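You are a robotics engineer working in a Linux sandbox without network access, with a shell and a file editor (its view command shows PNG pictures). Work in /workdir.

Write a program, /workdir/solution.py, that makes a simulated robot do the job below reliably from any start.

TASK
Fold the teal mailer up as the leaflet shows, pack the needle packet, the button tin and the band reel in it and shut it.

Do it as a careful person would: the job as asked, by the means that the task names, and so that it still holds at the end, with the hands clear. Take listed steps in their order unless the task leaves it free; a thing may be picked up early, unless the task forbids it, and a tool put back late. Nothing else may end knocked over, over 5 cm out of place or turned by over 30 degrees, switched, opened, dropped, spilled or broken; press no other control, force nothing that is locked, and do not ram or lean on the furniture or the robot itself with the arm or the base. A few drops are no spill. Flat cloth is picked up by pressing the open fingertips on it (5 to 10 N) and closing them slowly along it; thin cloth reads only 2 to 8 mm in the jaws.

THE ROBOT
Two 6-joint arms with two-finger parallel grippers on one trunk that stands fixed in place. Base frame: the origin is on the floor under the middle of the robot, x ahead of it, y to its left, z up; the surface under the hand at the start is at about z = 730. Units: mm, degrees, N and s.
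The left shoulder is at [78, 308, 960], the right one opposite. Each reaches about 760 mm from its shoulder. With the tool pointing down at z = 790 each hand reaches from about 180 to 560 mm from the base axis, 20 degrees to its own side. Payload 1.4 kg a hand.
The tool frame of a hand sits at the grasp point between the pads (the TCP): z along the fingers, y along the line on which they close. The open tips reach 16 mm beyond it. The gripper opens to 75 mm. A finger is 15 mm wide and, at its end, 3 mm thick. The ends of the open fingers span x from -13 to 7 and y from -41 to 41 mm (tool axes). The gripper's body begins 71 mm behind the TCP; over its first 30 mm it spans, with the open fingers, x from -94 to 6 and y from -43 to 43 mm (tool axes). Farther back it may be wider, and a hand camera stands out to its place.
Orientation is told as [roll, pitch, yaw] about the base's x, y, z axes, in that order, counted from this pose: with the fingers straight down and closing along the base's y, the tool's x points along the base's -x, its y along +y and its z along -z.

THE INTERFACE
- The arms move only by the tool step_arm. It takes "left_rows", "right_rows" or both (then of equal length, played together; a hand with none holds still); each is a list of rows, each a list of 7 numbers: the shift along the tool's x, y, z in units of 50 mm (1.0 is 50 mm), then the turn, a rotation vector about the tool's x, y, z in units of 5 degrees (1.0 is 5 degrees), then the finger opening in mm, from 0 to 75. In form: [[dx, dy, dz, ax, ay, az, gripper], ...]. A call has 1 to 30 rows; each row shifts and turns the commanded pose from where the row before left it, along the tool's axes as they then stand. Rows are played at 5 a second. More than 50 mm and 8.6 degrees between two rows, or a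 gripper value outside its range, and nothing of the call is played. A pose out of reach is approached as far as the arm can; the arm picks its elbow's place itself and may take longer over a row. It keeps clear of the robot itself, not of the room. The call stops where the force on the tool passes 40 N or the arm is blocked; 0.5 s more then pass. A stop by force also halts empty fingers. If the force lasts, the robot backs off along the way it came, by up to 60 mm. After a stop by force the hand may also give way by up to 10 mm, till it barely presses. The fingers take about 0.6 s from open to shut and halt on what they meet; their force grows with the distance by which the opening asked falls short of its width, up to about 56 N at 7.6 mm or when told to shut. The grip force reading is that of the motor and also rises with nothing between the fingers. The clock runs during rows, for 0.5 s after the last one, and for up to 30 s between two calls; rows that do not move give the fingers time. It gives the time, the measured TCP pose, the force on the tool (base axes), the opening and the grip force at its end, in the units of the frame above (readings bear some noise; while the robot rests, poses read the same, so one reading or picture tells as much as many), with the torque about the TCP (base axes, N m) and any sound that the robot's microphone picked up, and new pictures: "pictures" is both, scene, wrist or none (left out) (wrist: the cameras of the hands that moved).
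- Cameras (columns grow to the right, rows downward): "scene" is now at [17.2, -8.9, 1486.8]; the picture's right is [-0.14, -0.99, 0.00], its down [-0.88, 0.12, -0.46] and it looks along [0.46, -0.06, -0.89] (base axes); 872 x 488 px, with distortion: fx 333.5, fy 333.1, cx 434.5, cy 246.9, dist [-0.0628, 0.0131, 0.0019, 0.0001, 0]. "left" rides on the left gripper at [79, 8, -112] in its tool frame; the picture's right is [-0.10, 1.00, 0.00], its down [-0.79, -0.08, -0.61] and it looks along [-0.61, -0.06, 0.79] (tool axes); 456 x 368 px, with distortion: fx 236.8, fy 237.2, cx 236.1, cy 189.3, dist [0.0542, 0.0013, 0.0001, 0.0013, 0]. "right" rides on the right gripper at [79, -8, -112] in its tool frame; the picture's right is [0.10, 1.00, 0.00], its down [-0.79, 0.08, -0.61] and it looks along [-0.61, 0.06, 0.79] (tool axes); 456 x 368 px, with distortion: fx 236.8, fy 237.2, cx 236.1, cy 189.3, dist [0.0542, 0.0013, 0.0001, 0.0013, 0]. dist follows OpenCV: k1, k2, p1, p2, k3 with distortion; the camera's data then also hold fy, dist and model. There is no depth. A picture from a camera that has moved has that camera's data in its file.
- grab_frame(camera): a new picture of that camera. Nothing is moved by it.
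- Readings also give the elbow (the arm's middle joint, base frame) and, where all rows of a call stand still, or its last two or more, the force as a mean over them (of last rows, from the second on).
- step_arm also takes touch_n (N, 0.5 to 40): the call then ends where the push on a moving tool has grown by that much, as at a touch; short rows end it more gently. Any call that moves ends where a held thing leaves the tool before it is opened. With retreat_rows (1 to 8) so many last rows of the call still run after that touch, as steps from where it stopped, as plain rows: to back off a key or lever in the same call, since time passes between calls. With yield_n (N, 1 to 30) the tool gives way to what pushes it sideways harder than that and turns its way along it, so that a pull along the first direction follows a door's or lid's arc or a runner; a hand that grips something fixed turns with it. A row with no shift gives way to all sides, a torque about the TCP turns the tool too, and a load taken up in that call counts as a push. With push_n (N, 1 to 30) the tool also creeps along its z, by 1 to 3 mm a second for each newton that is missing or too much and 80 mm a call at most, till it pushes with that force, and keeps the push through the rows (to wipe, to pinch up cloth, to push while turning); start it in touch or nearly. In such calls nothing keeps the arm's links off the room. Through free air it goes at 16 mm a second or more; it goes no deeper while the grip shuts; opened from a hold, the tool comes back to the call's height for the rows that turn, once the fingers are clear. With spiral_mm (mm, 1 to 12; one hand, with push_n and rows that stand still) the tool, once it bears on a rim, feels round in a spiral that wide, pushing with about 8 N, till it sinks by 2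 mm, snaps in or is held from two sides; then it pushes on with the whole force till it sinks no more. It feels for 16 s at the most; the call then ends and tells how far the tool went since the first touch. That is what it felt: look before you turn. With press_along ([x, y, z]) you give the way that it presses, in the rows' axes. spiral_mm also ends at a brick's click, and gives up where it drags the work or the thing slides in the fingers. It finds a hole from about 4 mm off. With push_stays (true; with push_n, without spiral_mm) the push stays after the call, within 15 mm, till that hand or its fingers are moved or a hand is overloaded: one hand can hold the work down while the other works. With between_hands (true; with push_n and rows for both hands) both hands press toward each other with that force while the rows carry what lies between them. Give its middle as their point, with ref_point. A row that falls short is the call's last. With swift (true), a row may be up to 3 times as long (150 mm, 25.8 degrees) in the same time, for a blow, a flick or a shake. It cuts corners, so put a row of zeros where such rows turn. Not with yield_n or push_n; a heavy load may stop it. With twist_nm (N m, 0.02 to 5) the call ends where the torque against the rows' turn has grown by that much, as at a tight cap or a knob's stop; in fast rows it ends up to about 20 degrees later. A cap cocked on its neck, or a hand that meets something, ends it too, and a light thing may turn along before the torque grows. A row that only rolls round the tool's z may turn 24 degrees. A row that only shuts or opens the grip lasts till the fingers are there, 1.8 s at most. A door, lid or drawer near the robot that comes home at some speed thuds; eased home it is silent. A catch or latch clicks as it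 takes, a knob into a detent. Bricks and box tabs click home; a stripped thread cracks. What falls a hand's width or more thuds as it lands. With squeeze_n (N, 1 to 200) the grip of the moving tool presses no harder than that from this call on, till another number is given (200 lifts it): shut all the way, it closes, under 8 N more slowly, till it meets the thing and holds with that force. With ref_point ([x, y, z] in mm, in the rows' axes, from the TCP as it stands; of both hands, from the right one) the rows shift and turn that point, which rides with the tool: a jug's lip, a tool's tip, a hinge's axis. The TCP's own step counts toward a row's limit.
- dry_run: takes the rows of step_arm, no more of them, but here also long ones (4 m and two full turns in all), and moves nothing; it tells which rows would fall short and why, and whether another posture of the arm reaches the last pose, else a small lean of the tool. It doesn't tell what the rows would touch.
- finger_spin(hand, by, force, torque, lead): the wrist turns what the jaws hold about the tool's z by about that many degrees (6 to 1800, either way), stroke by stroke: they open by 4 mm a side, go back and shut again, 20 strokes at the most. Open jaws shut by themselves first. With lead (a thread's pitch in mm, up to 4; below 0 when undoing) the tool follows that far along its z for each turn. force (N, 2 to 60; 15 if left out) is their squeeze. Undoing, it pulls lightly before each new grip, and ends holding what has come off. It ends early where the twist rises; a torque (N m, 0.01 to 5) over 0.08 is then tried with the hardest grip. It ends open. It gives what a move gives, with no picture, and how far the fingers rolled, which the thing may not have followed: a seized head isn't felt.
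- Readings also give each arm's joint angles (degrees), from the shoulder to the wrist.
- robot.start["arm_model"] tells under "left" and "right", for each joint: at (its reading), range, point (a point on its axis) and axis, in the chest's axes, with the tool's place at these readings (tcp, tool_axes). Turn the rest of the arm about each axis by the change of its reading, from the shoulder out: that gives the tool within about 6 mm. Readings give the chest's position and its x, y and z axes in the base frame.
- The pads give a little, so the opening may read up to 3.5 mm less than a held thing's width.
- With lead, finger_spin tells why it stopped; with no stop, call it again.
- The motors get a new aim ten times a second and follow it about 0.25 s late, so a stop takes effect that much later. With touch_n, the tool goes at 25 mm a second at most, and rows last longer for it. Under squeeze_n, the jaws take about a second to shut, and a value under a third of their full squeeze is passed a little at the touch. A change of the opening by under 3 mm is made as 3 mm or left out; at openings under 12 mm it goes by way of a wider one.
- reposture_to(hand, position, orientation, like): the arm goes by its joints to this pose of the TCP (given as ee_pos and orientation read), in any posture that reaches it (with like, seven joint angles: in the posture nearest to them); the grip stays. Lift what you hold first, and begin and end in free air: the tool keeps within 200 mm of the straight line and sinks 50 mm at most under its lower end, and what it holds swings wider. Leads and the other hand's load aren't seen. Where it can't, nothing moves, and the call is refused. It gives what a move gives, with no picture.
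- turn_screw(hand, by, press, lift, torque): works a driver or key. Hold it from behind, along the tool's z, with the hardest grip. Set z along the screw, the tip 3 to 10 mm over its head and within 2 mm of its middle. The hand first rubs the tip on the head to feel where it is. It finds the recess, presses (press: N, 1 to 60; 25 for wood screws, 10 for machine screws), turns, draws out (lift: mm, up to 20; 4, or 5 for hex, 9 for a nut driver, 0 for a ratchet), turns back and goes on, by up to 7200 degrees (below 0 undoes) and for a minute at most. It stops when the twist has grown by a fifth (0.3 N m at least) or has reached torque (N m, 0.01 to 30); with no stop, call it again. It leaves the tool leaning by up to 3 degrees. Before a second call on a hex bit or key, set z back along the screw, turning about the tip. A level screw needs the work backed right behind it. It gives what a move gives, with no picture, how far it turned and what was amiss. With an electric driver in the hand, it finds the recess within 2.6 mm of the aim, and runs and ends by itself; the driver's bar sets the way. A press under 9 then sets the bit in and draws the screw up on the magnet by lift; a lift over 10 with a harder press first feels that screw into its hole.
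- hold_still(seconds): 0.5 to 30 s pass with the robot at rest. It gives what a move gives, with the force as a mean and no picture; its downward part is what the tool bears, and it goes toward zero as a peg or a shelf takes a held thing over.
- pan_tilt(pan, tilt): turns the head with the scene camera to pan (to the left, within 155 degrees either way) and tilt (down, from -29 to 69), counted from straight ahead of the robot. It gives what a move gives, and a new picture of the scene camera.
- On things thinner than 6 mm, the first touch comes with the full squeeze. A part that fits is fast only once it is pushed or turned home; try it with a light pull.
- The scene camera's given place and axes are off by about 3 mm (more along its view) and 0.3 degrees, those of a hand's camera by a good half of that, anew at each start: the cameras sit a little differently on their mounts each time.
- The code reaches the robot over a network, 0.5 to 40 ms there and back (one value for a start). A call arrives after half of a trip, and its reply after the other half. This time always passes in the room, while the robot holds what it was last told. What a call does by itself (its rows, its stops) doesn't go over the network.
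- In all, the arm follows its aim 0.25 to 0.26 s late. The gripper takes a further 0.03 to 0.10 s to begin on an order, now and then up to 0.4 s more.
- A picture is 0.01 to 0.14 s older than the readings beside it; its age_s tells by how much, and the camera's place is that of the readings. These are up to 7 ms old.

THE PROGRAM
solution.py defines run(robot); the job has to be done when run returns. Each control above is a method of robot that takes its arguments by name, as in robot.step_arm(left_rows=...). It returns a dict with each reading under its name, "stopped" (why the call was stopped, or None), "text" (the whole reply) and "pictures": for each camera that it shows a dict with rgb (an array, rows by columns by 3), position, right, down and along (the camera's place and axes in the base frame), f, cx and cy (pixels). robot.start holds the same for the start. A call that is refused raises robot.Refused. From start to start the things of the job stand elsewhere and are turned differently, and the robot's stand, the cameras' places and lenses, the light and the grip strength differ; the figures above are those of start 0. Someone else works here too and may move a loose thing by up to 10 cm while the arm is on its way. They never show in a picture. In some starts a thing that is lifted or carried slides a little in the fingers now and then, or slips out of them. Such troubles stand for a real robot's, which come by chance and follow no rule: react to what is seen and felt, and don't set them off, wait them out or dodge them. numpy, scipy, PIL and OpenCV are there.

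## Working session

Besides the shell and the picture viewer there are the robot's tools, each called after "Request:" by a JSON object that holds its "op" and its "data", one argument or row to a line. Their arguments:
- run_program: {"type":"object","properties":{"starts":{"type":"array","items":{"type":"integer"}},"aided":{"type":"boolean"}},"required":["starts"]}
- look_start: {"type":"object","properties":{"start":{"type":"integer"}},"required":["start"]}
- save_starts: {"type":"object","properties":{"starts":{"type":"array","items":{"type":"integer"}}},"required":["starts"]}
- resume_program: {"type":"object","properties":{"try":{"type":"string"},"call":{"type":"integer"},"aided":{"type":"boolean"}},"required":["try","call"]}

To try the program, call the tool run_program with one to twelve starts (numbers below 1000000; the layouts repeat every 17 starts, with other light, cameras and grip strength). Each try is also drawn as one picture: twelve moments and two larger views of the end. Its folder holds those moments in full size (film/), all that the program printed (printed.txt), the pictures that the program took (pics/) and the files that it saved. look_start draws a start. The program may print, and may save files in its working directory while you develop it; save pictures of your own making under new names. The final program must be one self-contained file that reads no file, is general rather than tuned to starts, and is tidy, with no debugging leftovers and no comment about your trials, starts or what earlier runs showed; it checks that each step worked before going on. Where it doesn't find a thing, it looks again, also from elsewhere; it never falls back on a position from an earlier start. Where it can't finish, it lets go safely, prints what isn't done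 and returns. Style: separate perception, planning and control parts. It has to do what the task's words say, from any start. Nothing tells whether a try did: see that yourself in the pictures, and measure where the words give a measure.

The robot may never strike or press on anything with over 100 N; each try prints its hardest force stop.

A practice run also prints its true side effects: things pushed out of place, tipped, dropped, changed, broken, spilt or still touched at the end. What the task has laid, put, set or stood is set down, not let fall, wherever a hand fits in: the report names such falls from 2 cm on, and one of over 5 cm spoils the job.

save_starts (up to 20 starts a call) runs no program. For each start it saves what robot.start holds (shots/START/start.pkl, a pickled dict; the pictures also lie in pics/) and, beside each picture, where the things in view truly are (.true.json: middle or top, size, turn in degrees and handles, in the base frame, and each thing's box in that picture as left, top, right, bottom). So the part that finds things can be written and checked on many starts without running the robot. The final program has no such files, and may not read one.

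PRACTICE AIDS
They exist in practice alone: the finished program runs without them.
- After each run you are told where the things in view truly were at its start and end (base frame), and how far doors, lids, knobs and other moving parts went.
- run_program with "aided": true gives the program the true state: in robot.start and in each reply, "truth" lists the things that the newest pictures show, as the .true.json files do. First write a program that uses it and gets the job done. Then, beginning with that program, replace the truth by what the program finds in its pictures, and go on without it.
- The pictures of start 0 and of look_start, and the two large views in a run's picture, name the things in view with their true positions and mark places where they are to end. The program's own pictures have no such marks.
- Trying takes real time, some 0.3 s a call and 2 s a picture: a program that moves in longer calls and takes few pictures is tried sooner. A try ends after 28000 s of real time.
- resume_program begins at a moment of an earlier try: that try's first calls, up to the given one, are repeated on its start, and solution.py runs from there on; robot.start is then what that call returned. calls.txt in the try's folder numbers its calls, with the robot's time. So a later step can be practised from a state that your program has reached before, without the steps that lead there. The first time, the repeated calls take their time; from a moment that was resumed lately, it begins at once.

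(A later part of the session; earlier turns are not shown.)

```bash
cd /workdir; cat src/a_geometry.py src/c_control.py
```

```text
"""Fold the teal mailer, pack the three things into it and shut it.

Parts: geometry (card and arm models), perception (model fits to pictures, arm
calibration), control (soft-joint motion), planning (where things go), skills and the job.
Units are mm, degrees and N.  The mailer's frame has X along its front wall, Y toward
the lid and Z up from the table; a side is +1 (right) or -1 (left).
"""
import collections
import functools
import itertools

import cv2
import numpy as np
from scipy.optimize import least_squares

# ----------------------------------------------------------------------------- geometry

TABLE = 730.0
X, Y, Z = np.eye(3)
NO_FORCE = np.zeros(3)
LEFT, HEAD, RIGHT = -1, 0, 1
SIDES = (LEFT, RIGHT)
NAME = {LEFT: "left", HEAD: "scene", RIGHT: "right"}


class Failed(Exception):
    """A step did not give what it should."""


def rot(vector):
    """Rotation matrix of a rotation vector in degrees."""
    return cv2.Rodrigues(np.radians(np.asarray(vector, float)))[0]


def rot_vector(matrix):
    """Rotation vector in degrees of a rotation matrix."""
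    sine = np.array([matrix[2, 1] - matrix[1, 2], matrix[0, 2] - matrix[2, 0], matrix[1, 0] - matrix[0, 1]]) / 2
    if np.trace(matrix) > 2.99:
        return np.degrees(sine * (1 + sine @ sine / 6))
    return np.degrees(cv2.Rodrigues(np.ascontiguousarray(matrix))[0].ravel())


def norm(vector):
    return float(np.linalg.norm(vector))


def unit(vector):
    return np.asarray(vector, float) / norm(vector)


def wrap(angle, period=360.0):
    return (angle + period / 2) % period - period / 2


def at(side, x, y, z):
    """A point or vector given for the right side, mirrored for the left."""
    return np.array([side * x, y, z], float)


FINGERS_DOWN = np.diag([-1.0, 1.0, -1.0])


def aim(side, heading, tilt, roll=0.0, lean=0.0):
    """Tool axes in the mailer's frame, given for the right hand and mirrored for the left.

    The fingers are tilted from straight down toward the heading (0 is +Y, 90 is inward).
    """
    return (rot(Z * (side * heading + 90)) @ rot(-Y * tilt) @ rot(X * side * lean)
            @ FINGERS_DOWN @ rot(Z * side * roll))


def _panels():
    """name: (parent, a point of the crease, outward direction, convex outline) of the flat blank."""
    def both(half):
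        return half + [(-x, y) for x, y in half[::-1]]

    panels = {
        "base": (None, (0, 0), (1, 0), both([(93, -54), (93, 54)])),
        "front": ("base", (0, -54), (0, -1), both([(90, -116.7), (90, -54)])),
        "back": ("base", (0, 54), (0, 1), both([(90, 54), (90, 117)])),
        "lid": ("back", (0, 117), (0, 1), both([(82, 117), (82, 221.5)])),
        "tuck": ("lid", (0, 221.5), (0, 1),
                 both([(76.5, 221.5), (76.5, 255), (74, 265), (68, 272.5), (58, 276.5), (50, 277)])),
    }
    ear = [(90, 57.3), (135, 57.3), (139, 61), (139, 98.5), (113, 113), (90, 114.5)]
    right = {
        "front ear": ("front", 90, [(x, -y) for x, y in ear]),
        "back ear": ("back", 90, ear),
        "wing": ("lid", 82, [(82, 119.5), (95, 122.5), (105, 128.5), (120.5, 142.6), (134.7, 163), (134.7, 195.6),
                             (82, 214.2)]),
        "outer": ("base", 93, [(93, -54.5), (156, -54.5), (156, 54.5), (93, 54.5)]),
        "top": ("outer", 156, [(156, -50.5), (163, -50.5), (163, 50.5), (156, 50.5)]),
        "inner": ("top", 163, [(163, -50.5), (222.3, -47.5), (222.3, 47.5), (163, 50.5)]),
    }
    for side in SIDES:
        for name, (parent, crease, outline) in right.items():
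            parent = part(side, parent) if parent in right else parent
            panels[part(side, name)] = (parent, (side * crease, 0), (side, 0), [(side * x, y) for x, y in outline])
    return panels


def part(side, name):
    return f"{NAME[side]} {name}"


PANELS = _panels()
HALF_CARD = 1.5
THUMB_NOTCH = 11.0


def panel_frames(folds):
    """name: (R, t) taking flat coordinates (height from mid-card) to the mailer's frame."""
    frames = {}
    for name, (parent, crease, outward, _) in PANELS.items():
        if parent is None:
            frames[name] = (np.eye(3), Z * HALF_CARD)
            continue
        turn = rot(np.array([outward[1], -outward[0], 0]) * folds.get(name, 0.0))
        crease = np.array([*crease, 0.0])
        R, t = frames[parent]
        frames[name] = (R @ turn, t + R @ (crease - turn @ crease))
    return frames


def on(folds, name, x, y, out=0.0):
    """Flat point (x, y) of a panel, `out` mm from mid-card toward the outside, in the mailer's frame."""
    R, t = panel_frames(folds)[name]
    return R @ [x, y, -out] + t


class Mailer:
    """What is believed of the mailer: its pose in the base frame and the angles of its creases."""

    POSE = ("x", "y", "z", "roll", "pitch", "yaw")

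    def __init__(self, **values):
        self.values = {"x": 0.0, "y": 0.0, "z": TABLE, "roll": 0.0, "pitch": 0.0, "yaw": 0.0, **values}
        v = self.values
        self.origin = np.array([v["x"], v["y"], v["z"]], float)
        self.yaw = v["yaw"]
        self.axes = rot(Z * v["yaw"]) @ rot([v["roll"], v["pitch"], 0.0])
        self.folds = {name: angle for name, angle in v.items() if name not in self.POSE}

    def __getitem__(self, name):
        return self.values.get(name, 0.0)

    def but(self, changes=None, **more):
        return Mailer(**{**self.values, **(changes or {}), **more})

    def world(self, points):
        return np.asarray(points, float) @ self.axes.T + self.origin

    def local(self, points):
        return (np.asarray(points, float) - self.origin) @ self.axes


ROOM = Mailer(yaw=-90.0)    # a frame on the table's plane under the robot: X to the right, Y ahead

JOINTS = [0, 1, 3, 4, 5, 6]
WRIST_CENTRE = np.array([-44.0, 0.0, -167.0])
TIP = 16.0
FINGER_SPHERES = 16


class Chain:
    """Forward and inverse kinematics of one arm, from the robot's arm model."""

    def __init__(self, start, side):
        model = start["arm_model"][NAME[side]]
        chest = np.array(start["chest position"], float)
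        self.side = side
        self.zero = np.array(model["at"], float)[JOINTS]
        self.range = np.array(model["range"], float)[JOINTS]
        self.points = np.array(model["point"], float)[JOINTS] + chest
        self.axes = np.array([unit(axis) for axis in np.array(model["axis"], float)[JOINTS]])
        self.tcp = np.array(model["tcp"], float) + chest
        u, _, vt = np.linalg.svd(np.array(model["tool_axes"], float).T)
        self.tool = u @ vt

    def links(self, q):
        """TCP, tool axes, and a point and the axis of each joint."""
        R, t, points, axes = np.eye(3), np.zeros(3), [], []
        for point, axis, angle in zip(self.points, self.axes, q - self.zero):
            points.append(R @ point + t)
            axes.append(R @ axis)
            turn = rot(axis * angle)
            t = t + R @ (point - turn @ point)
            R = R @ turn
        return R @ self.tcp + t, R @ self.tool, np.array(points), np.array(axes)

    def pose(self, q):
        return self.links(q)[:2]

    def solve(self, p, R, seed=None):
        """Joint angles for a TCP pose, near the seed or in the usual posture, and the error left."""
        if seed is None:
            wrist = p + R @ WRIST_CENTRE - self.points[0]
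            seed = [self.side * np.degrees(np.arctan2(wrist[1], wrist[0])), 30, 70, 30, 90, 0]
        q = np.array(seed, float)
        for _ in range(60):
            p_now, R_now, points, axes = self.links(q)
            error = np.r_[p - p_now, 3 * rot_vector(R @ R_now.T)]
            if np.abs(error).max() < 0.02:
                break
            jacobian = np.vstack([np.radians(np.cross(axes, p_now - points)).T, 3 * axes.T])
            step = np.linalg.solve(jacobian.T @ jacobian + 1e-3 * np.eye(6), jacobian.T @ error)
            q += step * min(1.0, 20 / np.abs(step).max())
        return q, norm(error)

    def margin(self, q):
        """Degrees to the nearest joint limit."""
        return float(np.minimum(q - self.range[:, 0], self.range[:, 1] - q).min())

    def gravity(self, q):
        """Torque in N m that the arm's own weight puts on each joint."""
        _, R, points, axes = self.links(q)
        masses = [(1, 1.3, (points[1] + points[2]) / 2), (2, 1.0, (points[2] + points[3]) / 2),
                  (3, 0.45, points[3]), (4, 0.4, points[4]), (5, 0.75, points[5] + R[:, 2] * 50)]
        torque = np.zeros(6)
        for link, mass, centre in masses:
            arms, ax = centre - points[:link + 1], axes[:link + 1]
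            torque[:link + 1] += 9.81e-3 * mass * (arms[:, 0] * ax[:, 1] - arms[:, 1] * ax[:, 0])
        return torque

    def spheres(self, q, opening):
        """Centres and radii of spheres that roughly fill the arm; those of the fingers come first."""
        p, R, points, axes = self.links(q)
        finger = [(0, 12, 3), (-2, -4, 4), (-16, -6, 3), (-2, -25, 7), (-30, -25, 6), (-4, -52, 11),
                  (-45, -50, 11), (-86, -62, 11)]
        hand = [(x, f * (opening / 2 + r), z, r) for x, z, r in finger for f in (-1, 1)]
        hand += [(x, y, -80, 12) for x in (-80, -44, -6) for y in (-31, 31)]
        hand += [(-44, 0, z, 31) for z in (-95, -125, -155, -185)]
        hand += [(79, -8 * self.side, -112, 17), (50, 0, -112, 8), (20, 0, -112, 8)]
        hand = np.array(hand, float)
        wrist = p + R @ WRIST_CENTRE
        ahead = unit(points[4] - wrist)
        up = np.cross(axes[3], ahead)
        up *= np.sign(up @ (points[3] - wrist))
        arm = [(*(wrist + ahead * 45), 31), (*(wrist + ahead * 68), 31), (*(wrist + ahead * 50 + up * 40), 28)]
        arm += [(*(points[3] + axes[3] * a), 33) for a in (-15, 15)]
        arm += [(*(points[2] + (points[3] - points[2]) * u), 38) for u in (0.8, 0.6, 0.4, 0.2)]
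        arm = np.array(arm)
        return np.vstack([hand[:, :3] @ R.T + p, arm[:, :3]]), np.r_[hand[:, 3], arm[:, 3]]


# ------------------------------------------------------------------------------ control

To = collections.namedtuple("To", "tip axes opening force", defaults=(None,) * 4)
To.__doc__ = "A waypoint: a fingertip's place, the tool's axes, the opening and the push.  What is left out stays."
PAUSE = To()

STIFFNESS = np.array([80.0, 80, 80, 10, 10, 10])    # N m per radian of each joint's servo
FRICTION = np.array([0.17, 0.66, 0.35, 0.2, 0.3, 0.3])    # degrees by which a moving motor trails
BACKLASH = np.array([0.13, 0, 0, 0, 0, 0])
FLEX = 0.08    # a link gives by this share of its servo's give
TRIM_LIMIT = np.array([2.0, 2, 2, 8, 8, 8])


class Arm:
    """One arm: where its joints stand, and what it was last told."""

    def __init__(self, start, side):
        self.side, self.name, self.chain = side, NAME[side], Chain(start, side)
        self.errors = ArmErrors(self.chain)
        self.opening = 75.0
        self.read(start)
        self.restart()

    def read(self, reply):
        roll, pitch, yaw = reply[self.name + "_orientation"]
        axes = rot(Z * yaw) @ rot(Y * pitch) @ rot(X * roll) @ FINGERS_DOWN
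        self.motors = self.chain.solve(np.array(reply[self.name + "_ee_pos"], float), axes,
                                       np.array(reply[self.name + "_joint angles"], float)[JOINTS])[0]
        self.gap = float(reply[self.name + "_opening"])

    def restart(self):
        """The robot's command starts afresh from where the arm stands."""
        self.goal, self.command = self.motors, self.motors
        self.slide, self.trim, self.force = np.zeros(6), np.zeros(6), NO_FORCE

    @property
    def give(self):
        """Degrees by which a load holds each motor off its command."""
        return self.command - self.motors - FRICTION * self.slide

    @property
    def joints(self):
        return self.motors - BACKLASH * self.slide - FLEX * self.give

    def finger(self, finger, opening=None):
        """The end of one finger (+1, -1), or the point between both (0), in tool axes."""
        return np.array([0.0, finger * ((self.opening if opening is None else opening) / 2 + 1), TIP])

    def reach(self, p, R, seed=None):
        """The joint angles at which the TCP truly has this pose."""
        q, error = self.errors.joints_for(p, R, seed)
        if error > 1 or self.chain.margin(q) < 1.5:
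            raise Failed(f"the {self.name} hand cannot reach {np.round(p)}")
        return q

    def leverage(self, q, lever):
        """Joint torques in N m per newton at a point that lies `lever` from the TCP."""
        p, _, points, axes = self.chain.links(q)
        return np.cross(axes, p + lever - points) / 1000

    def row(self, q, opening, force, lever):
        """The step_arm row that brings the soft joints to q while the point at `lever` exerts the force."""
        self.slide = np.clip(self.slide + (q - self.goal) / 0.15, -1, 1)
        give = (1 + FLEX) * np.degrees(self.leverage(q, lever) @ force / STIFFNESS)
        command = q + self.trim + (FRICTION + BACKLASH) * self.slide + give
        p, R = self.chain.pose(self.command)
        while True:
            p_next, R_next = self.chain.pose(command)
            shift, turn = R.T @ (p_next - p), rot_vector(R.T @ R_next)
            if norm(shift) < 49 and norm(turn) < 8.4:
                break
            command = self.command + 0.9 * (command - self.command)
        self.goal, self.command, self.opening, self.force = q, command, opening, force
        return [float(v) for v in (*(shift / 50), *(turn / 5), opening)]


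class Rig:
    """Both arms and the cameras.  Waypoints count in the mailer's frame unless another is named."""

    def __init__(self, robot):
        self.robot = robot
        self.arms = {side: Arm(robot.start, side) for side in SIDES}
        self.calibration = Calibration({side: arm.chain for side, arm in self.arms.items()})
        self.mailer = Mailer(x=400.0)
        self.clicks = 0

    def calibrate(self, calibration):
        self.calibration = calibration
        for side, arm in self.arms.items():
            arm.errors = calibration.arms[side]

    def turn_head(self, pan):
        self.take(self.robot.pan_tilt(pan=pan, tilt=62))

    def view(self, camera=HEAD):
        """A new picture, with its camera's true pose and with the arms masked."""
        picture = self.robot.grab_frame(camera=NAME[camera])["pictures"][NAME[camera]]
        position, axes = told_pose(picture)
        if camera == HEAD:
            shot = Shot(HEAD, None, (position, axes))
        else:
            p, R = self.arms[camera].chain.pose(self.arms[camera].motors)
            shot = Shot(camera, self.arms[camera].joints, (R.T @ (position - p), R.T @ axes))
        view = View(picture, *self.calibration.camera_pose(shot))
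        view.shot = shot
        for side, arm in self.arms.items():
            view.hide_gripper(*arm.errors.tool_pose(arm.joints), arm.gap)
            if side != camera:
                centres, radii = arm.errors.spheres(arm.joints, arm.gap)
                view.hide(centres[FINGER_SPHERES:], radii[FINGER_SPHERES:] + 7)
        return view

    def tip(self, side, finger=0, goal=False, frame=None):
        """Where a fingertip is (or is meant to be), and the tool's axes."""
        arm, frame = self.arms[side], frame or self.mailer
        p, R = arm.errors.tool_pose(arm.goal if goal else arm.joints)
        return frame.local(p + R @ arm.finger(finger)), frame.axes.T @ R

    def push(self, side, finger=0):
        """The force that a fingertip exerts, from how far the motors trail their command."""
        arm = self.arms[side]
        leverage = arm.leverage(arm.joints, arm.errors.tool_pose(arm.joints)[1] @ arm.finger(finger))
        torque = np.radians(arm.give) * STIFFNESS
        weight = 1 / (np.radians(FRICTION + 0.15) * STIFFNESS)
        return np.linalg.lstsq(leverage * weight[:, None], torque * weight, rcond=None)[0] @ self.mailer.axes

    def steps(self, side, path, finger, frame, step, by_joints):
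        """The path cut into rows: (joints, opening, force, lever) each."""
        arm = self.arms[side]
        tip, axes = self.tip(side, finger, True, frame)
        now, q, rows = To(tip, axes, arm.opening, arm.force @ frame.axes), arm.goal, []
        for way in path:
            way = To(*[old if new is None else np.asarray(new, float) for old, new in zip(now, way)])
            turn = rot_vector(now.axes.T @ way.axes)
            count = max(1, norm(way.tip - now.tip) / step, norm(turn) / 6.5, norm(way.force - now.force) / 1.5,
                        abs(way.opening - now.opening) / 15 * abs(finger))
            if by_joints:
                R = frame.axes @ way.axes
                q_from, q_to = q, arm.reach(frame.world(way.tip) - R @ arm.finger(finger, way.opening), R)
                count = max(count, np.abs(q_to - q_from).max() / 4.5)
            for u in np.linspace(0, 1, int(np.ceil(count - 1e-3)) + 1)[1:]:
                opening = float(now.opening + (way.opening - now.opening) * (u if finger else 1))
                R = frame.axes @ now.axes @ rot(turn * u)
                lever = R @ arm.finger(finger, opening)
                if by_joints:
                    q = q_from + (q_to - q_from) * u
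                else:
                    q = arm.reach(frame.world(now.tip + (way.tip - now.tip) * u) - lever, R, q)
                rows.append((q, opening, frame.axes @ (now.force + (way.force - now.force) * u), lever))
            now = way
        return rows

    def move(self, paths, fingers=None, frame=None, step=20.0, by_joints=False, trim=None, **options):
        """Play paths (side: waypoints) together.

        `fingers` tells which fingertip the waypoints mean.  `trim` is the share of the present
        joint error to add to the command from now on; without it, earlier trim fades out.
        """
        plan = {side: self.steps(side, path, (fingers or {}).get(side, 0), frame or self.mailer, step, by_joints)
                for side, path in paths.items()}
        count = max(map(len, plan.values()))
        trims = {}
        for side, rows in plan.items():
            arm = self.arms[side]
            rows += rows[-1:] * (count - len(rows))
            final = np.zeros(6) if trim is None else arm.trim + trim * (arm.goal - arm.joints)
            trims[side] = np.linspace(arm.trim, final.clip(-TRIM_LIMIT, TRIM_LIMIT), count + 1)[1:]
        return self.play(plan, trims, options)

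    def play(self, plan, trims, options, tries=3):
        count = len(next(iter(plan.values())))
        for first in range(0, count, 30):
            rows = {}
            for side, steps in plan.items():
                arm, rows[NAME[side] + "_rows"] = self.arms[side], []
                for index in range(first, min(count, first + 30)):
                    arm.trim = trims[side][index]
                    rows[NAME[side] + "_rows"].append(arm.row(*steps[index]))
            reply = self.take(self.robot.step_arm(**rows, **options))
            short = [arm for arm in self.arms.values() if any(key.startswith(arm.name + " hand") for key in reply)]
            if reply["stopped"] or short:
                return self.after_stop(reply, plan, trims, options, first, short, tries)
        return reply

    def after_stop(self, reply, plan, trims, options, first, short, tries):
        """A grip that slid along the card ends a call too: then go on from there.  Other stops fail."""
        resting = {side: (arm.goal, arm.opening, arm.force, arm.errors.tool_pose(arm.goal)[1] @ arm.finger(0))
                   for side, arm in self.arms.items() if side not in plan}
        for arm in self.arms.values() if reply["stopped"] else short:
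            arm.restart()
        if short or "left the tool" not in reply["stopped"] or not tries:
            raise Failed(reply["stopped"] or f"the {short[0].name} hand fell short")
        apart = sum(np.array([norm(step[0] - self.arms[side].joints) for step in steps[first:first + 30]])
                    for side, steps in plan.items())
        first += int(apart.argmin())
        plan = {side: steps[first:first + 1] * 2 + steps[first:] for side, steps in plan.items()}
        count = len(next(iter(plan.values())))
        plan.update({side: [step] * count for side, step in resting.items()})
        return self.play(plan, {side: np.zeros((count, 6)) for side in plan}, options, tries - 1)

    def go(self, side, *path, finger=0, **options):
        return self.move({side: path}, {side: finger}, **options)

    def fly(self, side, *path, **options):
        """Go through free air, by the joints."""
        return self.go(side, *path, step=35.0, by_joints=True, **options)

    def wait(self, seconds):
        return self.take(self.robot.hold_still(seconds=seconds))

    def take(self, reply):
        for arm in self.arms.values():
            arm.read(reply)
        self.clicks += "click" in str(reply.get("heard", ""))
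        return reply
```

```bash
cd /workdir; cat src/d_planning.py src/f_things.py dev/stub2.py dev/harness.py
```

```text
# ----------------------------------------------------------------------------- planning

def home(side):
    return To(at(side, 400, 340, 230), aim(side, 0, 10), 75, NO_FORCE)


def radial(side, point):
    """Heading, in the room's frame, and distance of a base-frame point from this side's shoulder."""
    ahead, inward = point[0] - 60, 300 + side * point[1]
    return np.degrees(np.arctan2(inward, ahead)), np.hypot(ahead, inward)


def body_clearance(centres, radii):
    """Distance of an arm's spheres from the robot's own platform, shoulders and mast."""
    x, y, z = centres.T
    platform = np.hypot(np.maximum(x - 173, 0), np.maximum(z - 853, 0)) - radii
    shoulder = np.where(z < 1010, np.hypot(x - 60, np.abs(y) - 300) - radii - 60, np.inf)[:-4]
    return min(platform.min(), shoulder.min(), (np.hypot(x, y) - radii - 40).min())


def leaflet_clearance(centres, radii, foot):
    return (foot - 15 + 0.3 * (centres[:, 2] - TABLE) - centres[:, 0] - radii).min()


def posture(rig, side, way, frame=ROOM):
    """The joint angles for a waypoint if the arm takes it with ease, else None."""
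    arm, R = rig.arms[side], frame.axes @ way.axes
    try:
        q = arm.reach(frame.world(way.tip) - R[:, 2] * TIP, R)
    except Failed:
        return None
    easy = arm.chain.margin(q) > 8 and q[2] > 20 and body_clearance(*arm.errors.spheres(q, way.opening)) > 10
    return q if easy else None


def survey_poses(rig, side, foot, count, seed):
    """Flights to poses from which the hand's camera sees the blank, in postures as unlike as may be."""
    arm, target, found = rig.arms[side], ROOM.local(rig.mailer.world([0, 50, 0])), []

    def free(q, height):
        centres, radii = arm.errors.spheres(q, 75)
        return (leaflet_clearance(centres, radii, foot) > 15 and (centres[:, 2] - radii).min() > TABLE + height
                and body_clearance(centres, radii) > 8 and (side * centres[:, 1]).max() < 190)

    def direct(a, b):
        return all(free(q, 30) for q in np.linspace(a, b, 9)[1:-1])

    rest = posture(rig, side, home(side))
    low, high = [-20, 0, -95, -70, -70, 210], [125, 62, 135, 70, 70, 330]
    for heading, tilt, roll, dx, dy, distance in np.random.default_rng(seed).uniform(low, high, (700, 6)):
        axes = aim(side, heading, tilt, roll)
        along = axes @ [-0.61, 0, 0.79]
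        way = To(target + [dx, dy, 0] - along * distance + axes @ [-79, 0, 128], axes, 75)
        q = posture(rig, side, way) if along[2] < -0.5 and 45 < way.tip[2] < 210 else None
        if q is not None and free(q, 42) and direct(rest, q):
            found.append((q, way))
    scale, chosen = np.array([1.5, 1.5, 1, 1.5, 1.5, 0.5]), []
    for _ in range(min(count, len(found))):
        others = [q for q, _ in chosen] or [np.mean([q for q, _ in found], 0)]
        chosen.append(max(found, key=lambda option: min(norm((option[0] - q) * scale) for q in others)))
    chosen.sort(key=lambda option: option[0][5])
    return [[way] if direct(before, q) else [home(side), way]
            for before, (q, way) in zip([rest] + [q for q, _ in chosen], chosen)]


def between(a, b, share):
    """The mailer's pose on its way from a to b."""
    x, y, _ = a.origin + share * (b.origin - a.origin)
    return a.but(x=x, y=y, yaw=a.yaw + share * wrap(b.yaw - a.yaw))


def apart(a, b):
    """About how far the mailer's outer parts lie from each other in two poses."""
    return norm(a.origin - b.origin) + 2.5 * abs(wrap(a.yaw - b.yaw))


NEAREST_PRESS = 295.0    # nearer to the robot than this, the table may end
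DRAG_POINTS = [(0, -90), (0, 0), (0, 85), (0, 245)] + [(side * x, y) for side in SIDES for x, y in
                                                        ((185, 0), (120, 0), (55, -85), (55, 85), (55, 180))]


def plan_drag(rig, goal, foot):
    """For each hand the flat point that it presses and its axes, to slide the blank to the goal; or None."""
    poses = [between(rig.mailer, goal, share) for share in (0, 0.5, 1)]
    options = {side: [] for side in SIDES}
    for side, point, swing in itertools.product(SIDES, DRAG_POINTS, (0, 55, -40)):
        spots = [pose.world([*point, 3]) for pose in poses]
        heading, distance = radial(side, spots[1])
        axes = aim(side, heading + swing, np.interp(distance, [400, 620], [18, 45]))
        if min(spot[0] for spot in spots) < NEAREST_PRESS or (swing and distance > 480):
            continue
        joints = [posture(rig, side, To(ROOM.local(spot + Z * up), axes, 0))
                  for spot, up in zip(spots + spots[::2], (0, 0, 0, 50, 50))]
        if all(q is not None for q in joints):
            spheres = [rig.arms[side].errors.spheres(q, 0) for q in joints[:3]]
            if min(leaflet_clearance(*s, foot) for s in spheres) > 0:
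                options[side].append((np.array([*point, 3.0]), axes, spheres, 0.4 * abs(swing) + 0.7 * max(0, distance - 420)))

    def merit(pair):
        (a, _, spheres_a, cost_a), (b, _, spheres_b, cost_b) = pair
        gap = min((np.linalg.norm(ca[:, None] - cb, axis=2) - ra[:, None] - rb).min()
                  for (ca, ra), (cb, rb) in zip(spheres_a, spheres_b))
        return min(norm(a - b), 320) - cost_a - cost_b if gap > 30 and norm(a - b) > 140 else -np.inf

    best = max(itertools.product(*options.values()), key=merit, default=None)
    return None if best is None or merit(best) == -np.inf else {side: o[:2] for side, o in zip(SIDES, best)}


class Floor:
    """The part of the table that has to be free of things: a map of the distance from it."""

    CELL = 5.0

    def __init__(self, polygons):
        self.grid = table_grid(self.CELL)
        free = np.ones(self.grid[0].shape, np.uint8)
        for polygon in polygons:
            cv2.fillConvexPoly(free, self.cells(polygon)[:, ::-1].copy(), 0)
        self.distance = cv2.distanceTransform(free, cv2.DIST_L2, 5) * self.CELL

    def cells(self, points):
        return ((np.asarray(points)[..., :2] - [self.grid[0][0, 0], self.grid[1][0, 0]]) / self.CELL).round().astype(np.int32)

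    def room(self, point):
        return self.distance[tuple(np.clip(self.cells(point), 0, np.array(self.distance.shape) - 1))]


def swept(mailer, goal):
    """Base-frame outlines of the flat blank on its way to the goal."""
    return [between(mailer, goal, share).world(outline) for share in np.linspace(0, 1, 12) for outline in OUTLINES]


WORK_ZONE = [np.array([(150, -245), (640, -245), (640, 245), (150, 245)]),
             np.array([(385, -330), (480, -330), (480, 330), (385, 330)])]
BOX_ZONE = [np.array([(150, -150), (640, -150), (640, 150), (150, 150)])]


def grasp_headings(thing, side):
    """Headings in the room's frame with which the jaws can take the thing, the easiest first."""
    heading, _ = radial(side, thing.place)
    if thing.kind == "packet":
        heading += wrap(side * thing.yaw - heading, 180)
        return [heading, wrap(heading + 180)]
    return [heading + turn for turn in (0, 30, -30, 60, -60, 90)]


def grip_height(axes):
    """How high over its floor the fingers' end takes a thing."""
    return 3 + 6 * abs(axes[2, 0])


def can_handle(rig, side, place, axes, others):
    """Whether the open hand can go down to this place with these axes, clear of the other things."""
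    joints = [posture(rig, side, To(ROOM.local(place) + Z * up, axes, 75)) for up in (5, 75)]
    if any(q is None for q in joints):
        return False
    centres, radii = rig.arms[side].errors.spheres(joints[0], 75)
    low = centres[:, 2] - radii < TABLE + THING_HEIGHT + 4
    return all((np.linalg.norm((centres - other.place)[low, :2], axis=1) - radii[low]).min() > other.radius
               for other in others)


def plan_grasp(rig, thing, others, tilts=(10, 20, -10, 33, -22, 45), sides=SIDES):
    """The hand, heading and tilt with which to take the thing, or None."""
    for side in sorted(sides, key=lambda side: side * thing.place[1]):
        for tilt, heading in itertools.product(tilts, grasp_headings(thing, side)):
            if can_handle(rig, side, thing.place, aim(side, heading, tilt), others):
                return side, heading, tilt
    return None


PACKING_TILT = {"packet": 31, "disc": 10}


def plan_packing(rig, thing, others, free_slots):
    """The hand, heading and tilt with which the thing can go into the box, and its slot there; or None.

    The packet lies across the middle (slot 0) with a disc on either side of it.
    """
    for side in sorted(SIDES, key=lambda side: side * thing.place[1]):
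        if thing.kind == "packet":
            slot, tilts = 0, (PACKING_TILT["packet"],)
        else:
            slot, tilts = (side, (PACKING_TILT["disc"], 18, 0, -10)) if side in free_slots else (-side, (25,))
        grasp = plan_grasp(rig, thing, others, tilts, (side,))
        if grasp:
            return (*grasp, slot)
    return None


def plan_parking(rig, side, thing, tilt, others, floor):
    """A free place out of the way where this hand can set the thing down, and the heading for it; or None."""
    widest = max([330.0] + [-side * other.place[1] for other in (thing, *others) if abs(other.place[1]) < 430])
    places = [np.array([x, -side * y, TABLE]) for x in range(315, 570, 15) for y in np.arange(widest, 200, -15)]
    places = [p for p in places if floor.room(p) > thing.radius + 12
              and all(norm(p - other.place) > thing.radius + other.radius + 35 for other in others)]
    for place in sorted(places, key=lambda p: 0.15 * norm(p - thing.place) - min(floor.room(p), 65)):
        for swing in (0, 30):
            heading = radial(side, place)[0] + swing
            if all(can_handle(rig, side, place, aim(side, heading, t), others) for t in (tilt, PACKING_TILT[thing.kind])):
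                return place, heading
    return None


def distance_to_way(point, a, b):
    share = np.clip((point - a) @ (b - a) / max(1.0, (b - a) @ (b - a)), 0, 1)
    return norm(a + share * (b - a) - point)


def seek(rig, kind, near, reach, cameras, floor=TABLE):
    """The thing of this kind that lies nearest to a place, within reach of it, or None."""
    for camera in cameras:
        view, grid = rig.view(camera), grid_around(near, reach + 60, 2.0 if camera == HEAD else 1.25)
        found = find_discs(view, grid, floor) if kind == "disc" else [find_packet(view, grid, floor)]
        found = [thing for thing in found if thing and norm(thing.place[:2] - near[:2]) < reach]
        if found:
            return min(found, key=lambda thing: norm(thing.place - near))
    return None


def pick_up(rig, thing, side, heading, tilt):
    """Take a thing off the table and lift it a little; gives the thing as it lay."""
    spot, axes = ROOM.local(thing.place), aim(side, heading, tilt)
    rig.fly(side, To(spot + Z * 110, axes, 75), frame=ROOM)
    rig.go(side, To(spot + Z * 55), PAUSE, frame=ROOM)
    seen = seek(rig, thing.kind, thing.place, 25, (side, HEAD))
    require(seen, f"the {thing.kind} is no longer where it was")
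    if thing.kind == "packet":
        turn = wrap(seen.yaw - thing.yaw, 180)
        require(abs(turn) < 15, "the packet has been turned")
        axes = rot(Z * turn) @ axes
    spot = ROOM.local(seen.place)
    rig.go(side, To(spot + Z * 30, axes), To(spot + Z * grip_height(axes)), PAUSE, frame=ROOM, step=12.0)
    rig.go(side, To(opening=0), frame=ROOM, squeeze_n=25)
    rig.go(side, To(spot + Z * 22), frame=ROOM, step=10.0)
    check_grip(rig, side, thing)
    return seen


def check_grip(rig, side, thing):
    require(abs(rig.arms[side].gap - thing.width + 1.5) < 5.5, f"the {thing.kind} is not in the hand")


def carry(rig, side, thing, place, headings, tilt, others):
    """Carry the thing, upright and low over the table, to a place; the hand turns between two headings."""
    start, spot = ROOM.local(thing.place), ROOM.local(place)
    height = 36 if any(distance_to_way(other.place, thing.place, place) < 110 for other in others) else 22
    rig.go(side, To(start + Z * height), frame=ROOM)
    rig.fly(side, *[To(start + (spot - start) * u + Z * height, aim(side, np.interp(u, [0, 1], headings), tilt))
                    for u in np.linspace(0, 1, 7)[1:]], frame=ROOM)
    check_grip(rig, side, thing)


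def set_down(rig, side):
    """Lower what the hand holds onto the table under it, and let go."""
    tip, axes = rig.tip(side, goal=True, frame=ROOM)
    spot = tip * [1, 1, 0]
    rig.go(side, To(spot + Z * 20), To(spot + Z * 12), To(spot + Z * (grip_height(axes) - 1)), PAUSE, frame=ROOM, step=12.0)
    rig.go(side, To(opening=75), PAUSE, PAUSE, To(spot + Z * 40), To(spot + Z * 110), frame=ROOM, squeeze_n=200)


def park(rig, thing, others, floor):
    """Take a thing to a place out of the way; gives it as it lies then, or None."""
    grasp = plan_grasp(rig, thing, others)
    parking = grasp and plan_parking(rig, grasp[0], thing, grasp[2], others, floor)
    if not parking:
        return None
    (side, heading, tilt), (place, new_heading) = grasp, parking
    carry(rig, side, pick_up(rig, thing, side, heading, tilt), place, (heading, new_heading), tilt, others)
    set_down(rig, side)
    return Thing(thing.kind, place, side * new_heading)


FLOOR = 2 * HALF_CARD


def pack(rig, thing, others, plan):
    """Set a thing into its place in the row on the box's floor."""
    side, heading, tilt, slot = plan
    final = 0 if thing.kind == "packet" else 90
    axes, gate = aim(side, final, tilt), at(side, 170, -15, 0)
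    seen = pick_up(rig, thing, side, heading, tilt)
    carry(rig, side, seen, rig.mailer.world(gate), (heading, final + side * wrap(rig.mailer.yaw + 90)), tilt, others)
    if look(rig) > 45:
        set_down(rig, side)
        raise Failed("the mailer has been moved")
    level = Z * (FLOOR + grip_height(axes) - 1)
    entry, end = at(slot, 51, 0, 0) + level, at(slot, 45, 2, 0) + level
    above = entry + Z * 80 - Y * 14 * (thing.kind == "packet")
    rig.go(side, To(gate + Z * above[2], axes), To(above), PAUSE)
    check_grip(rig, side, thing)
    rig.go(side, To(above + (entry - above) * 0.4), PAUSE, trim=0.8)
    check_grip(rig, side, thing)
    rig.go(side, To(entry + Z * 4), To(end + Z * 3), PAUSE, step=10.0, trim=0)
    rig.go(side, To(end), PAUSE, step=4.0)
    rig.go(side, To(opening=thing.width + 7), PAUSE, PAUSE, To(end + Z * 18), To(above), To(gate + Z * 125),
           squeeze_n=200, step=15.0)
"""dry run of the whole job on ideal arms, with clearance warnings:  stub2.py first last start..."""
import sys,os,pickle,json,glob,traceback; sys.path.insert(0,'/workdir/dev'); sys.path.insert(0,'/workdir')
import final as F
from final import *
from scipy.spatial.transform import Rotation as Rot
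np.set_printoptions(precision=0,suppress=True,linewidth=200)
class Stub:
    class Refused(Exception): pass
    def __init__(s,start):
        s.start=start; s.r=dict(start); s.n=0; s.t=0; s.arms={h:Arm(start,h) for h in SIDES}; s.rig=None
    def step_arm(s,**k):
        r=dict(s.r); s.n+=1
        for h,a in s.arms.items():
            rows=k.get(a.name+'_rows',[])
            for w in rows:
                if norm(w[:3])>1 or norm(w[3:6])*5>8.6 or not 0<=w[6]<=75: raise s.Refused(f'call {s.n} {w}')
                r[a.name+'_opening']=max(w[6],2.5)
            q=s.rig.arms[h].goal+BACKLASH*s.rig.arms[h].slide; q=q+FLEX*(s.rig.arms[h].command-q); p,R=a.chain.pose(q)
            r[a.name+'_ee_pos']=list(p); r[a.name+'_orientation']=list(Rot.from_matrix(R@FINGERS_DOWN).as_euler('xyz',degrees=True)); r[a.name+'_joint angles']=np.insert(q,2,0)
        r['heard']='a click'; s.t+=.5+.2*max(len(k.get(h+'_rows',[])) for h in('left','right')); r['time']=s.t; s.r=r; return r
    def grab_frame(s,**k): s.n+=1; return s.r
    hold_still=pan_tilt=grab_frame
def panel_gap(m,C,r):
    out={}; L=m.local(C)
    for (n,(R,t)),o in zip(panel_frames(m.folds).items(),OUTLINES):
        P=(L-t)@R; a=o[:,:2]; b=np.roll(a,-1,0); e=b-a; d=P[:,None,:2]-a; u=((d*e).sum(2)/(e*e).sum(1)).clip(0,1); dist=np.linalg.norm(d-u[...,None]*e,axis=2).min(1)
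        c=e[:,0]*d[...,1]-e[:,1]*d[...,0]; dist[(c>0).all(1)|(c<0).all(1)]=0; out[n]=(np.hypot(dist,P[:,2])-r-1.5)
    return out
SEEN={}; W=[None]; LOW=[]; ALL=int(os.environ.get('ALL',0))
def where(): return ' '.join(f'{f.name}:{f.lineno}' for f in [f for f in traceback.extract_stack() if f.filename.endswith('final.py') and f.name not in('play','move','go','fly','<listcomp>','attempt')][-2:])
mv=Rig.move; pl=Rig.play
def move(s,*a,**k): s.free=k.get('by_joints'); return mv(s,*a,**k)
def play(s,plan,*a):
    N=len(next(iter(plan.values()))); worst={}; job=W[0]
    def note(k,v,lim,i):
        if v<min(lim,worst.get(k,(999,))[0]): worst[k]=(round(v),f'{i}/{N}')
    for i in range(N) if W[1] else []:
        S={h:a_.errors.spheres(*(plan[h][i][:2] if h in plan else (a_.goal,a_.opening))) for h,a_ in s.arms.items()}
        note('arms',(np.linalg.norm(S[1][0][:,None]-S[-1][0],axis=2)-S[1][1][:,None]-S[-1][1]).min(),12,i)
        for h in plan:
            C,r=S[h]; n=NAME[h][0]+':'; note(n+'body',body_clearance(C,r),3,i); note(n+'leaflet',leaflet_clearance(C,r,job.foot),-5,i); note(n+'joint',s.arms[h].chain.margin(plan[h][i][0]),5,i)
            note(n+'table',(C[4:,2]-r[4:]).min()-730,1,i)
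            if not any(x in where() for x in('pick_up','park','pack','drag','carry','set_down')):
                low=C[:,2]-r<752
                if W[2]>1: LOW.append(np.c_[C[low,:2],r[low]])
                for t in job.things: note(n+t.kind,min(np.linalg.norm(C[low,:2]-t.place[:2],axis=1)-r[low],default=99)-t.radius,5,i)
            if s.free or ALL:
                k0=0 if s.free else 6
                for p,v in panel_gap(s.mailer,C[k0:],r[k0:]).items(): note(n+p,v.min(),8 if s.free else 3,i)
    if worst:
        e=SEEN.setdefault(where(),{})
        for k,v in worst.items():
            if v[0]<e.get(k,(999,))[0]: e[k]=(*v,W[3])
    return pl(s,plan,*a)
Rig.move=move; Rig.play=play; Rig.view=lambda s,c=0:None
OUT={('back',0,25):16,('back',0,50):27,('back',0,100):80,('front',0,20):5,('front',0,70):46}
class CH(list): key=None
_an=F.angles
def angles(*k):
    c=CH(_an(*k)); c.key=k; return c
F.angles=angles
def look(rig,*c,cameras=()):
    who=traceback.extract_stack()[-2].name; ch={}
    for x in c:
        if getattr(x,'key',None) in OUT: ch[x.key[0]]=OUT[x.key]
    if who=='finish_back_wall' and not ch: ch={'back':86,'left back ear':-15,'right back ear':-15}
    if who=='raise_front_wall' and len(c)>1 and len(c[1][0])>1: ch={'front':89,'left front ear':-25,'right front ear':-25,'back':79}
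    rig.mailer=rig.mailer.but(ch)
    return 0
_pack=F.pack
def pack(rig,thing,others,plan):
    _pack(rig,thing,others,plan); j=W[0]; j.all=[t for t in j.all if t is not thing]+[Thing(thing.kind,rig.mailer.world([plan[3]*45,0,0]),0)]
F.pack=pack
_park=F.park
def park(rig,thing,*a):
    new=_park(rig,thing,*a); j=W[0]
    if new: j.all=[new if t is thing else t for t in j.all]
    return new
F.park=park
F.look=look; F.check_grip=lambda *a:None
def seek(rig,kind,near,*a,**k): return min([t for t in W[0].things if t.kind==kind],key=lambda t:norm(t.place-near))
F.seek=seek; Job.find_things=lambda s:(go_home(s.rig),setattr(s,'things',list(s.all)))
def calibrate(s,count):
    for side in SIDES:
        for way in survey_poses(s.rig,side,s.foot,count,len(s.blanks)): s.rig.fly(side,*way,PAUSE,frame=ROOM)
        go_home(s.rig,side)
    s.blanks.append(0)
Job.calibrate=calibrate; Job.find_blank=lambda s:None
if os.path.exists('/workdir/dev/stub_more.py'): exec(open('/workdir/dev/stub_more.py').read())
FOOT=[695,707,703,659,631,719,700,700,599,635,750,747,650,763,695,755,719]
if __name__=='__main__':
    first,last=int(sys.argv[1]),int(sys.argv[2])
    for st in map(int,sys.argv[3:]):
        s=Stub(pickle.load(open(f'/workdir/shots/{st}/start.pkl','rb'))); job=Job(Rig(s)); s.rig=job.rig
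        T=json.load(open(glob.glob(f'/workdir/shots/{st}/**/*scene.true.json',recursive=True)[0])); T=T if isinstance(T,list) else T['things']; T={t['name']:t for t in T}
        m=T['teal mailer']; job.rig.mailer=Mailer(x=m['centre'][0],y=m['centre'][1],yaw=m['yaw']); job.foot=FOOT[st]
        job.things=[Thing('packet' if n[0]=='n' else 'disc',np.r_[T[n]['centre'][:2],730],T[n]['yaw']) for n in('needle packet','band reel','button tin') if n in T]
        job.all=list(job.things)
        for i,(name,stage) in enumerate(job.stages()[:last+1]):
            W[:]=[job,i>=first,i,st]
            try: stage()
            except Failed as e: print(st,name,'FAILED',e,where(),' '.join(f'{f.name}:{f.lineno}' for f in traceback.extract_tb(e.__traceback__)[1:-3])); break
        print(st,s.n,round(s.t),end='; ')
    print()
    for k,v in SEEN.items(): print(k,' '.join(f'{a}={b[0]}@{b[1]}s{b[2]}' for a,b in v.items()))
    if LOW: pickle.dump(np.vstack(LOW),open('/tmp/low.pkl','wb'))
"""dev only: runs the job with logging, truth comparison and stage snapshots"""
import sys,pickle,traceback,builtins,time,copy,importlib.util,os; sys.path.insert(0,'/workdir')
import numpy as np
np.set_printoptions(precision=1,suppress=True,linewidth=200)
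import final as F
_f=[None]
def Pr(*a):
    if _f[0] is None: _f[0]=open('out.txt','w')
    builtins.print(*a,file=_f[0],flush=True)
TN={'front wall':'front','back wall':'back','lid':'lid','tuck flap':'tuck'}
for h in('left','right'):
    for a,b in {'front ear':'front ear','back ear':'back ear','outer wall':'outer','wall top':'top','inner wall':'inner','lid wing':'wing'}.items(): TN[f'{h} {a}']=f'{h} {b}'
short=lambda n:''.join(w[0] for w in n.split()) if ' ' in n else n[0].upper()
def truth(r):
    v={}
    for t in r.get('truth',[]):
        n=t['name']
        if n=='teal mailer': v.update(x=t['centre'][0],y=t['centre'][1],yaw=t['yaw'],tilt=t['tilt'])
        elif n.startswith('teal mailer ') and n[12:] in TN: v[TN[n[12:]]]=ANG(t)
        elif n in('needle packet','button tin','band reel'): v[n]=(np.array(t['centre']),t['yaw'],t['tilt'])
    return v
def ANG(t): return t.get('now',0)
class Tap:
    def __init__(s,robot,n=0): s.rb=robot; s.start=robot.start; s.Refused=robot.Refused; s.log=[]; s.n=n; s.rig=None; s.true={}; s.t=0
    def __getattr__(s,name):
        def call(**k):
            r=getattr(s.rb,name)(**k); s.n+=1; s.t=r.get('time',s.t); s.true.update(truth(r))
            fr=[f for f in traceback.extract_stack()[:-1] if f.filename.endswith('final.py') and f.name not in('play','move','go','fly','view','<listcomp>','attempt','run','take','wait')]
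            s.log.append(dict(n=s.n,call=name,r={a:b for a,b in r.items() if a!='text'},where=' '.join(f'{f.name}:{f.lineno}' for f in fr[-3:]),mailer=s.rig and s.rig.mailer.values))
            if r.get('stopped'): Pr(f'#{s.n} STOP',r['stopped'],s.log[-1]['where'])
            for a in r:
                if a=='heard' or ' hand' in a: Pr(f'#{s.n} NOTE',a,r[a])
            return r
        return call
def instrument(tap,verbose):
    look=F.look
    def look2(rig,*c,**k):
        try: return look(rig,*c,**k)
        finally:
            m=rig.mailer; t=tap.true; c=[k for x in c for k in([x] if isinstance(x,str) else x[0])]; who=traceback.extract_stack()[-2].name
            d=f"d({m['x']-t['x']:.0f},{m['y']-t['y']:.0f},{F.wrap(m.yaw-t['yaw']):.0f})" if 'x' in t else ''
            Pr(f"#{tap.n} {who} ({m['x']:.0f},{m['y']:.0f},{m.yaw:.0f}) {d}",' '.join(f"{short(n)}={m[n]:.0f}/{t.get(n,np.nan):.0f}" for n in F.PANELS if n in c or abs(m[n]-t.get(n,m[n]))>7))
    F.look=look2
    mv=F.Rig.move
    def move(s,paths,fingers=None,*a,**k):
        r=mv(s,paths,fingers,*a,**k); info={}
        for h in paths:
            f=(fingers or {}).get(h,0); p=s.tip(h,f)[0]; info[h]=(p,p-s.tip(h,f,True)[0],s.push(h,f),s.arms[h].gap)
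        tap.log[-1]['info']=info
        return r
    F.Rig.move=move
    def pr(*a): Pr(f'#{tap.n} >>>',*a); builtins.print(*a)
    F.print=pr
def runner(first=0,last=99,prev=None,extra=None,verbose=0,tries=None):
    """prev: run folder whose snapshot before stage `first` is resumed"""
    def run(robot):
        tap=Tap(robot); instrument(tap,verbose); snaps={}
        if prev:
            snaps=pickle.load(open(f'/workdir/runs/{prev}/snaps.pkl','rb')); tap.n,blob=snaps[first]; job=pickle.loads(blob); job.rig.robot=tap; snaps={k:v for k,v in snaps.items() if k<=first}
        else: job=F.Job(F.Rig(tap))
        tap.rig=job.rig
        def snap(i):
            job.rig.robot=None; keep=job.sightings
            if i>1: job.sightings=[]
            snaps[i]=(tap.n,pickle.dumps(job)); job.rig.robot=tap; job.sightings=keep
        try:
            for i,(name,stage) in enumerate(job.stages()):
                if first<=i<=last:
                    snap(i); Pr(f'== {i} {name} from #{tap.n} t={tap.t:.0f}'); F.attempt(job.rig,stage,*([tries] if tries else [])); snap(i+1)
            if extra: extra(job,tap)
            Pr(f'== end #{tap.n} t={tap.t:.0f}')
        except Exception: Pr(traceback.format_exc()[-500:])
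        finally:
            pickle.dump(dict(start=tap.start,log=tap.log),open('log.pkl','wb')); pickle.dump(snaps,open('snaps.pkl','wb'))
    return run
```

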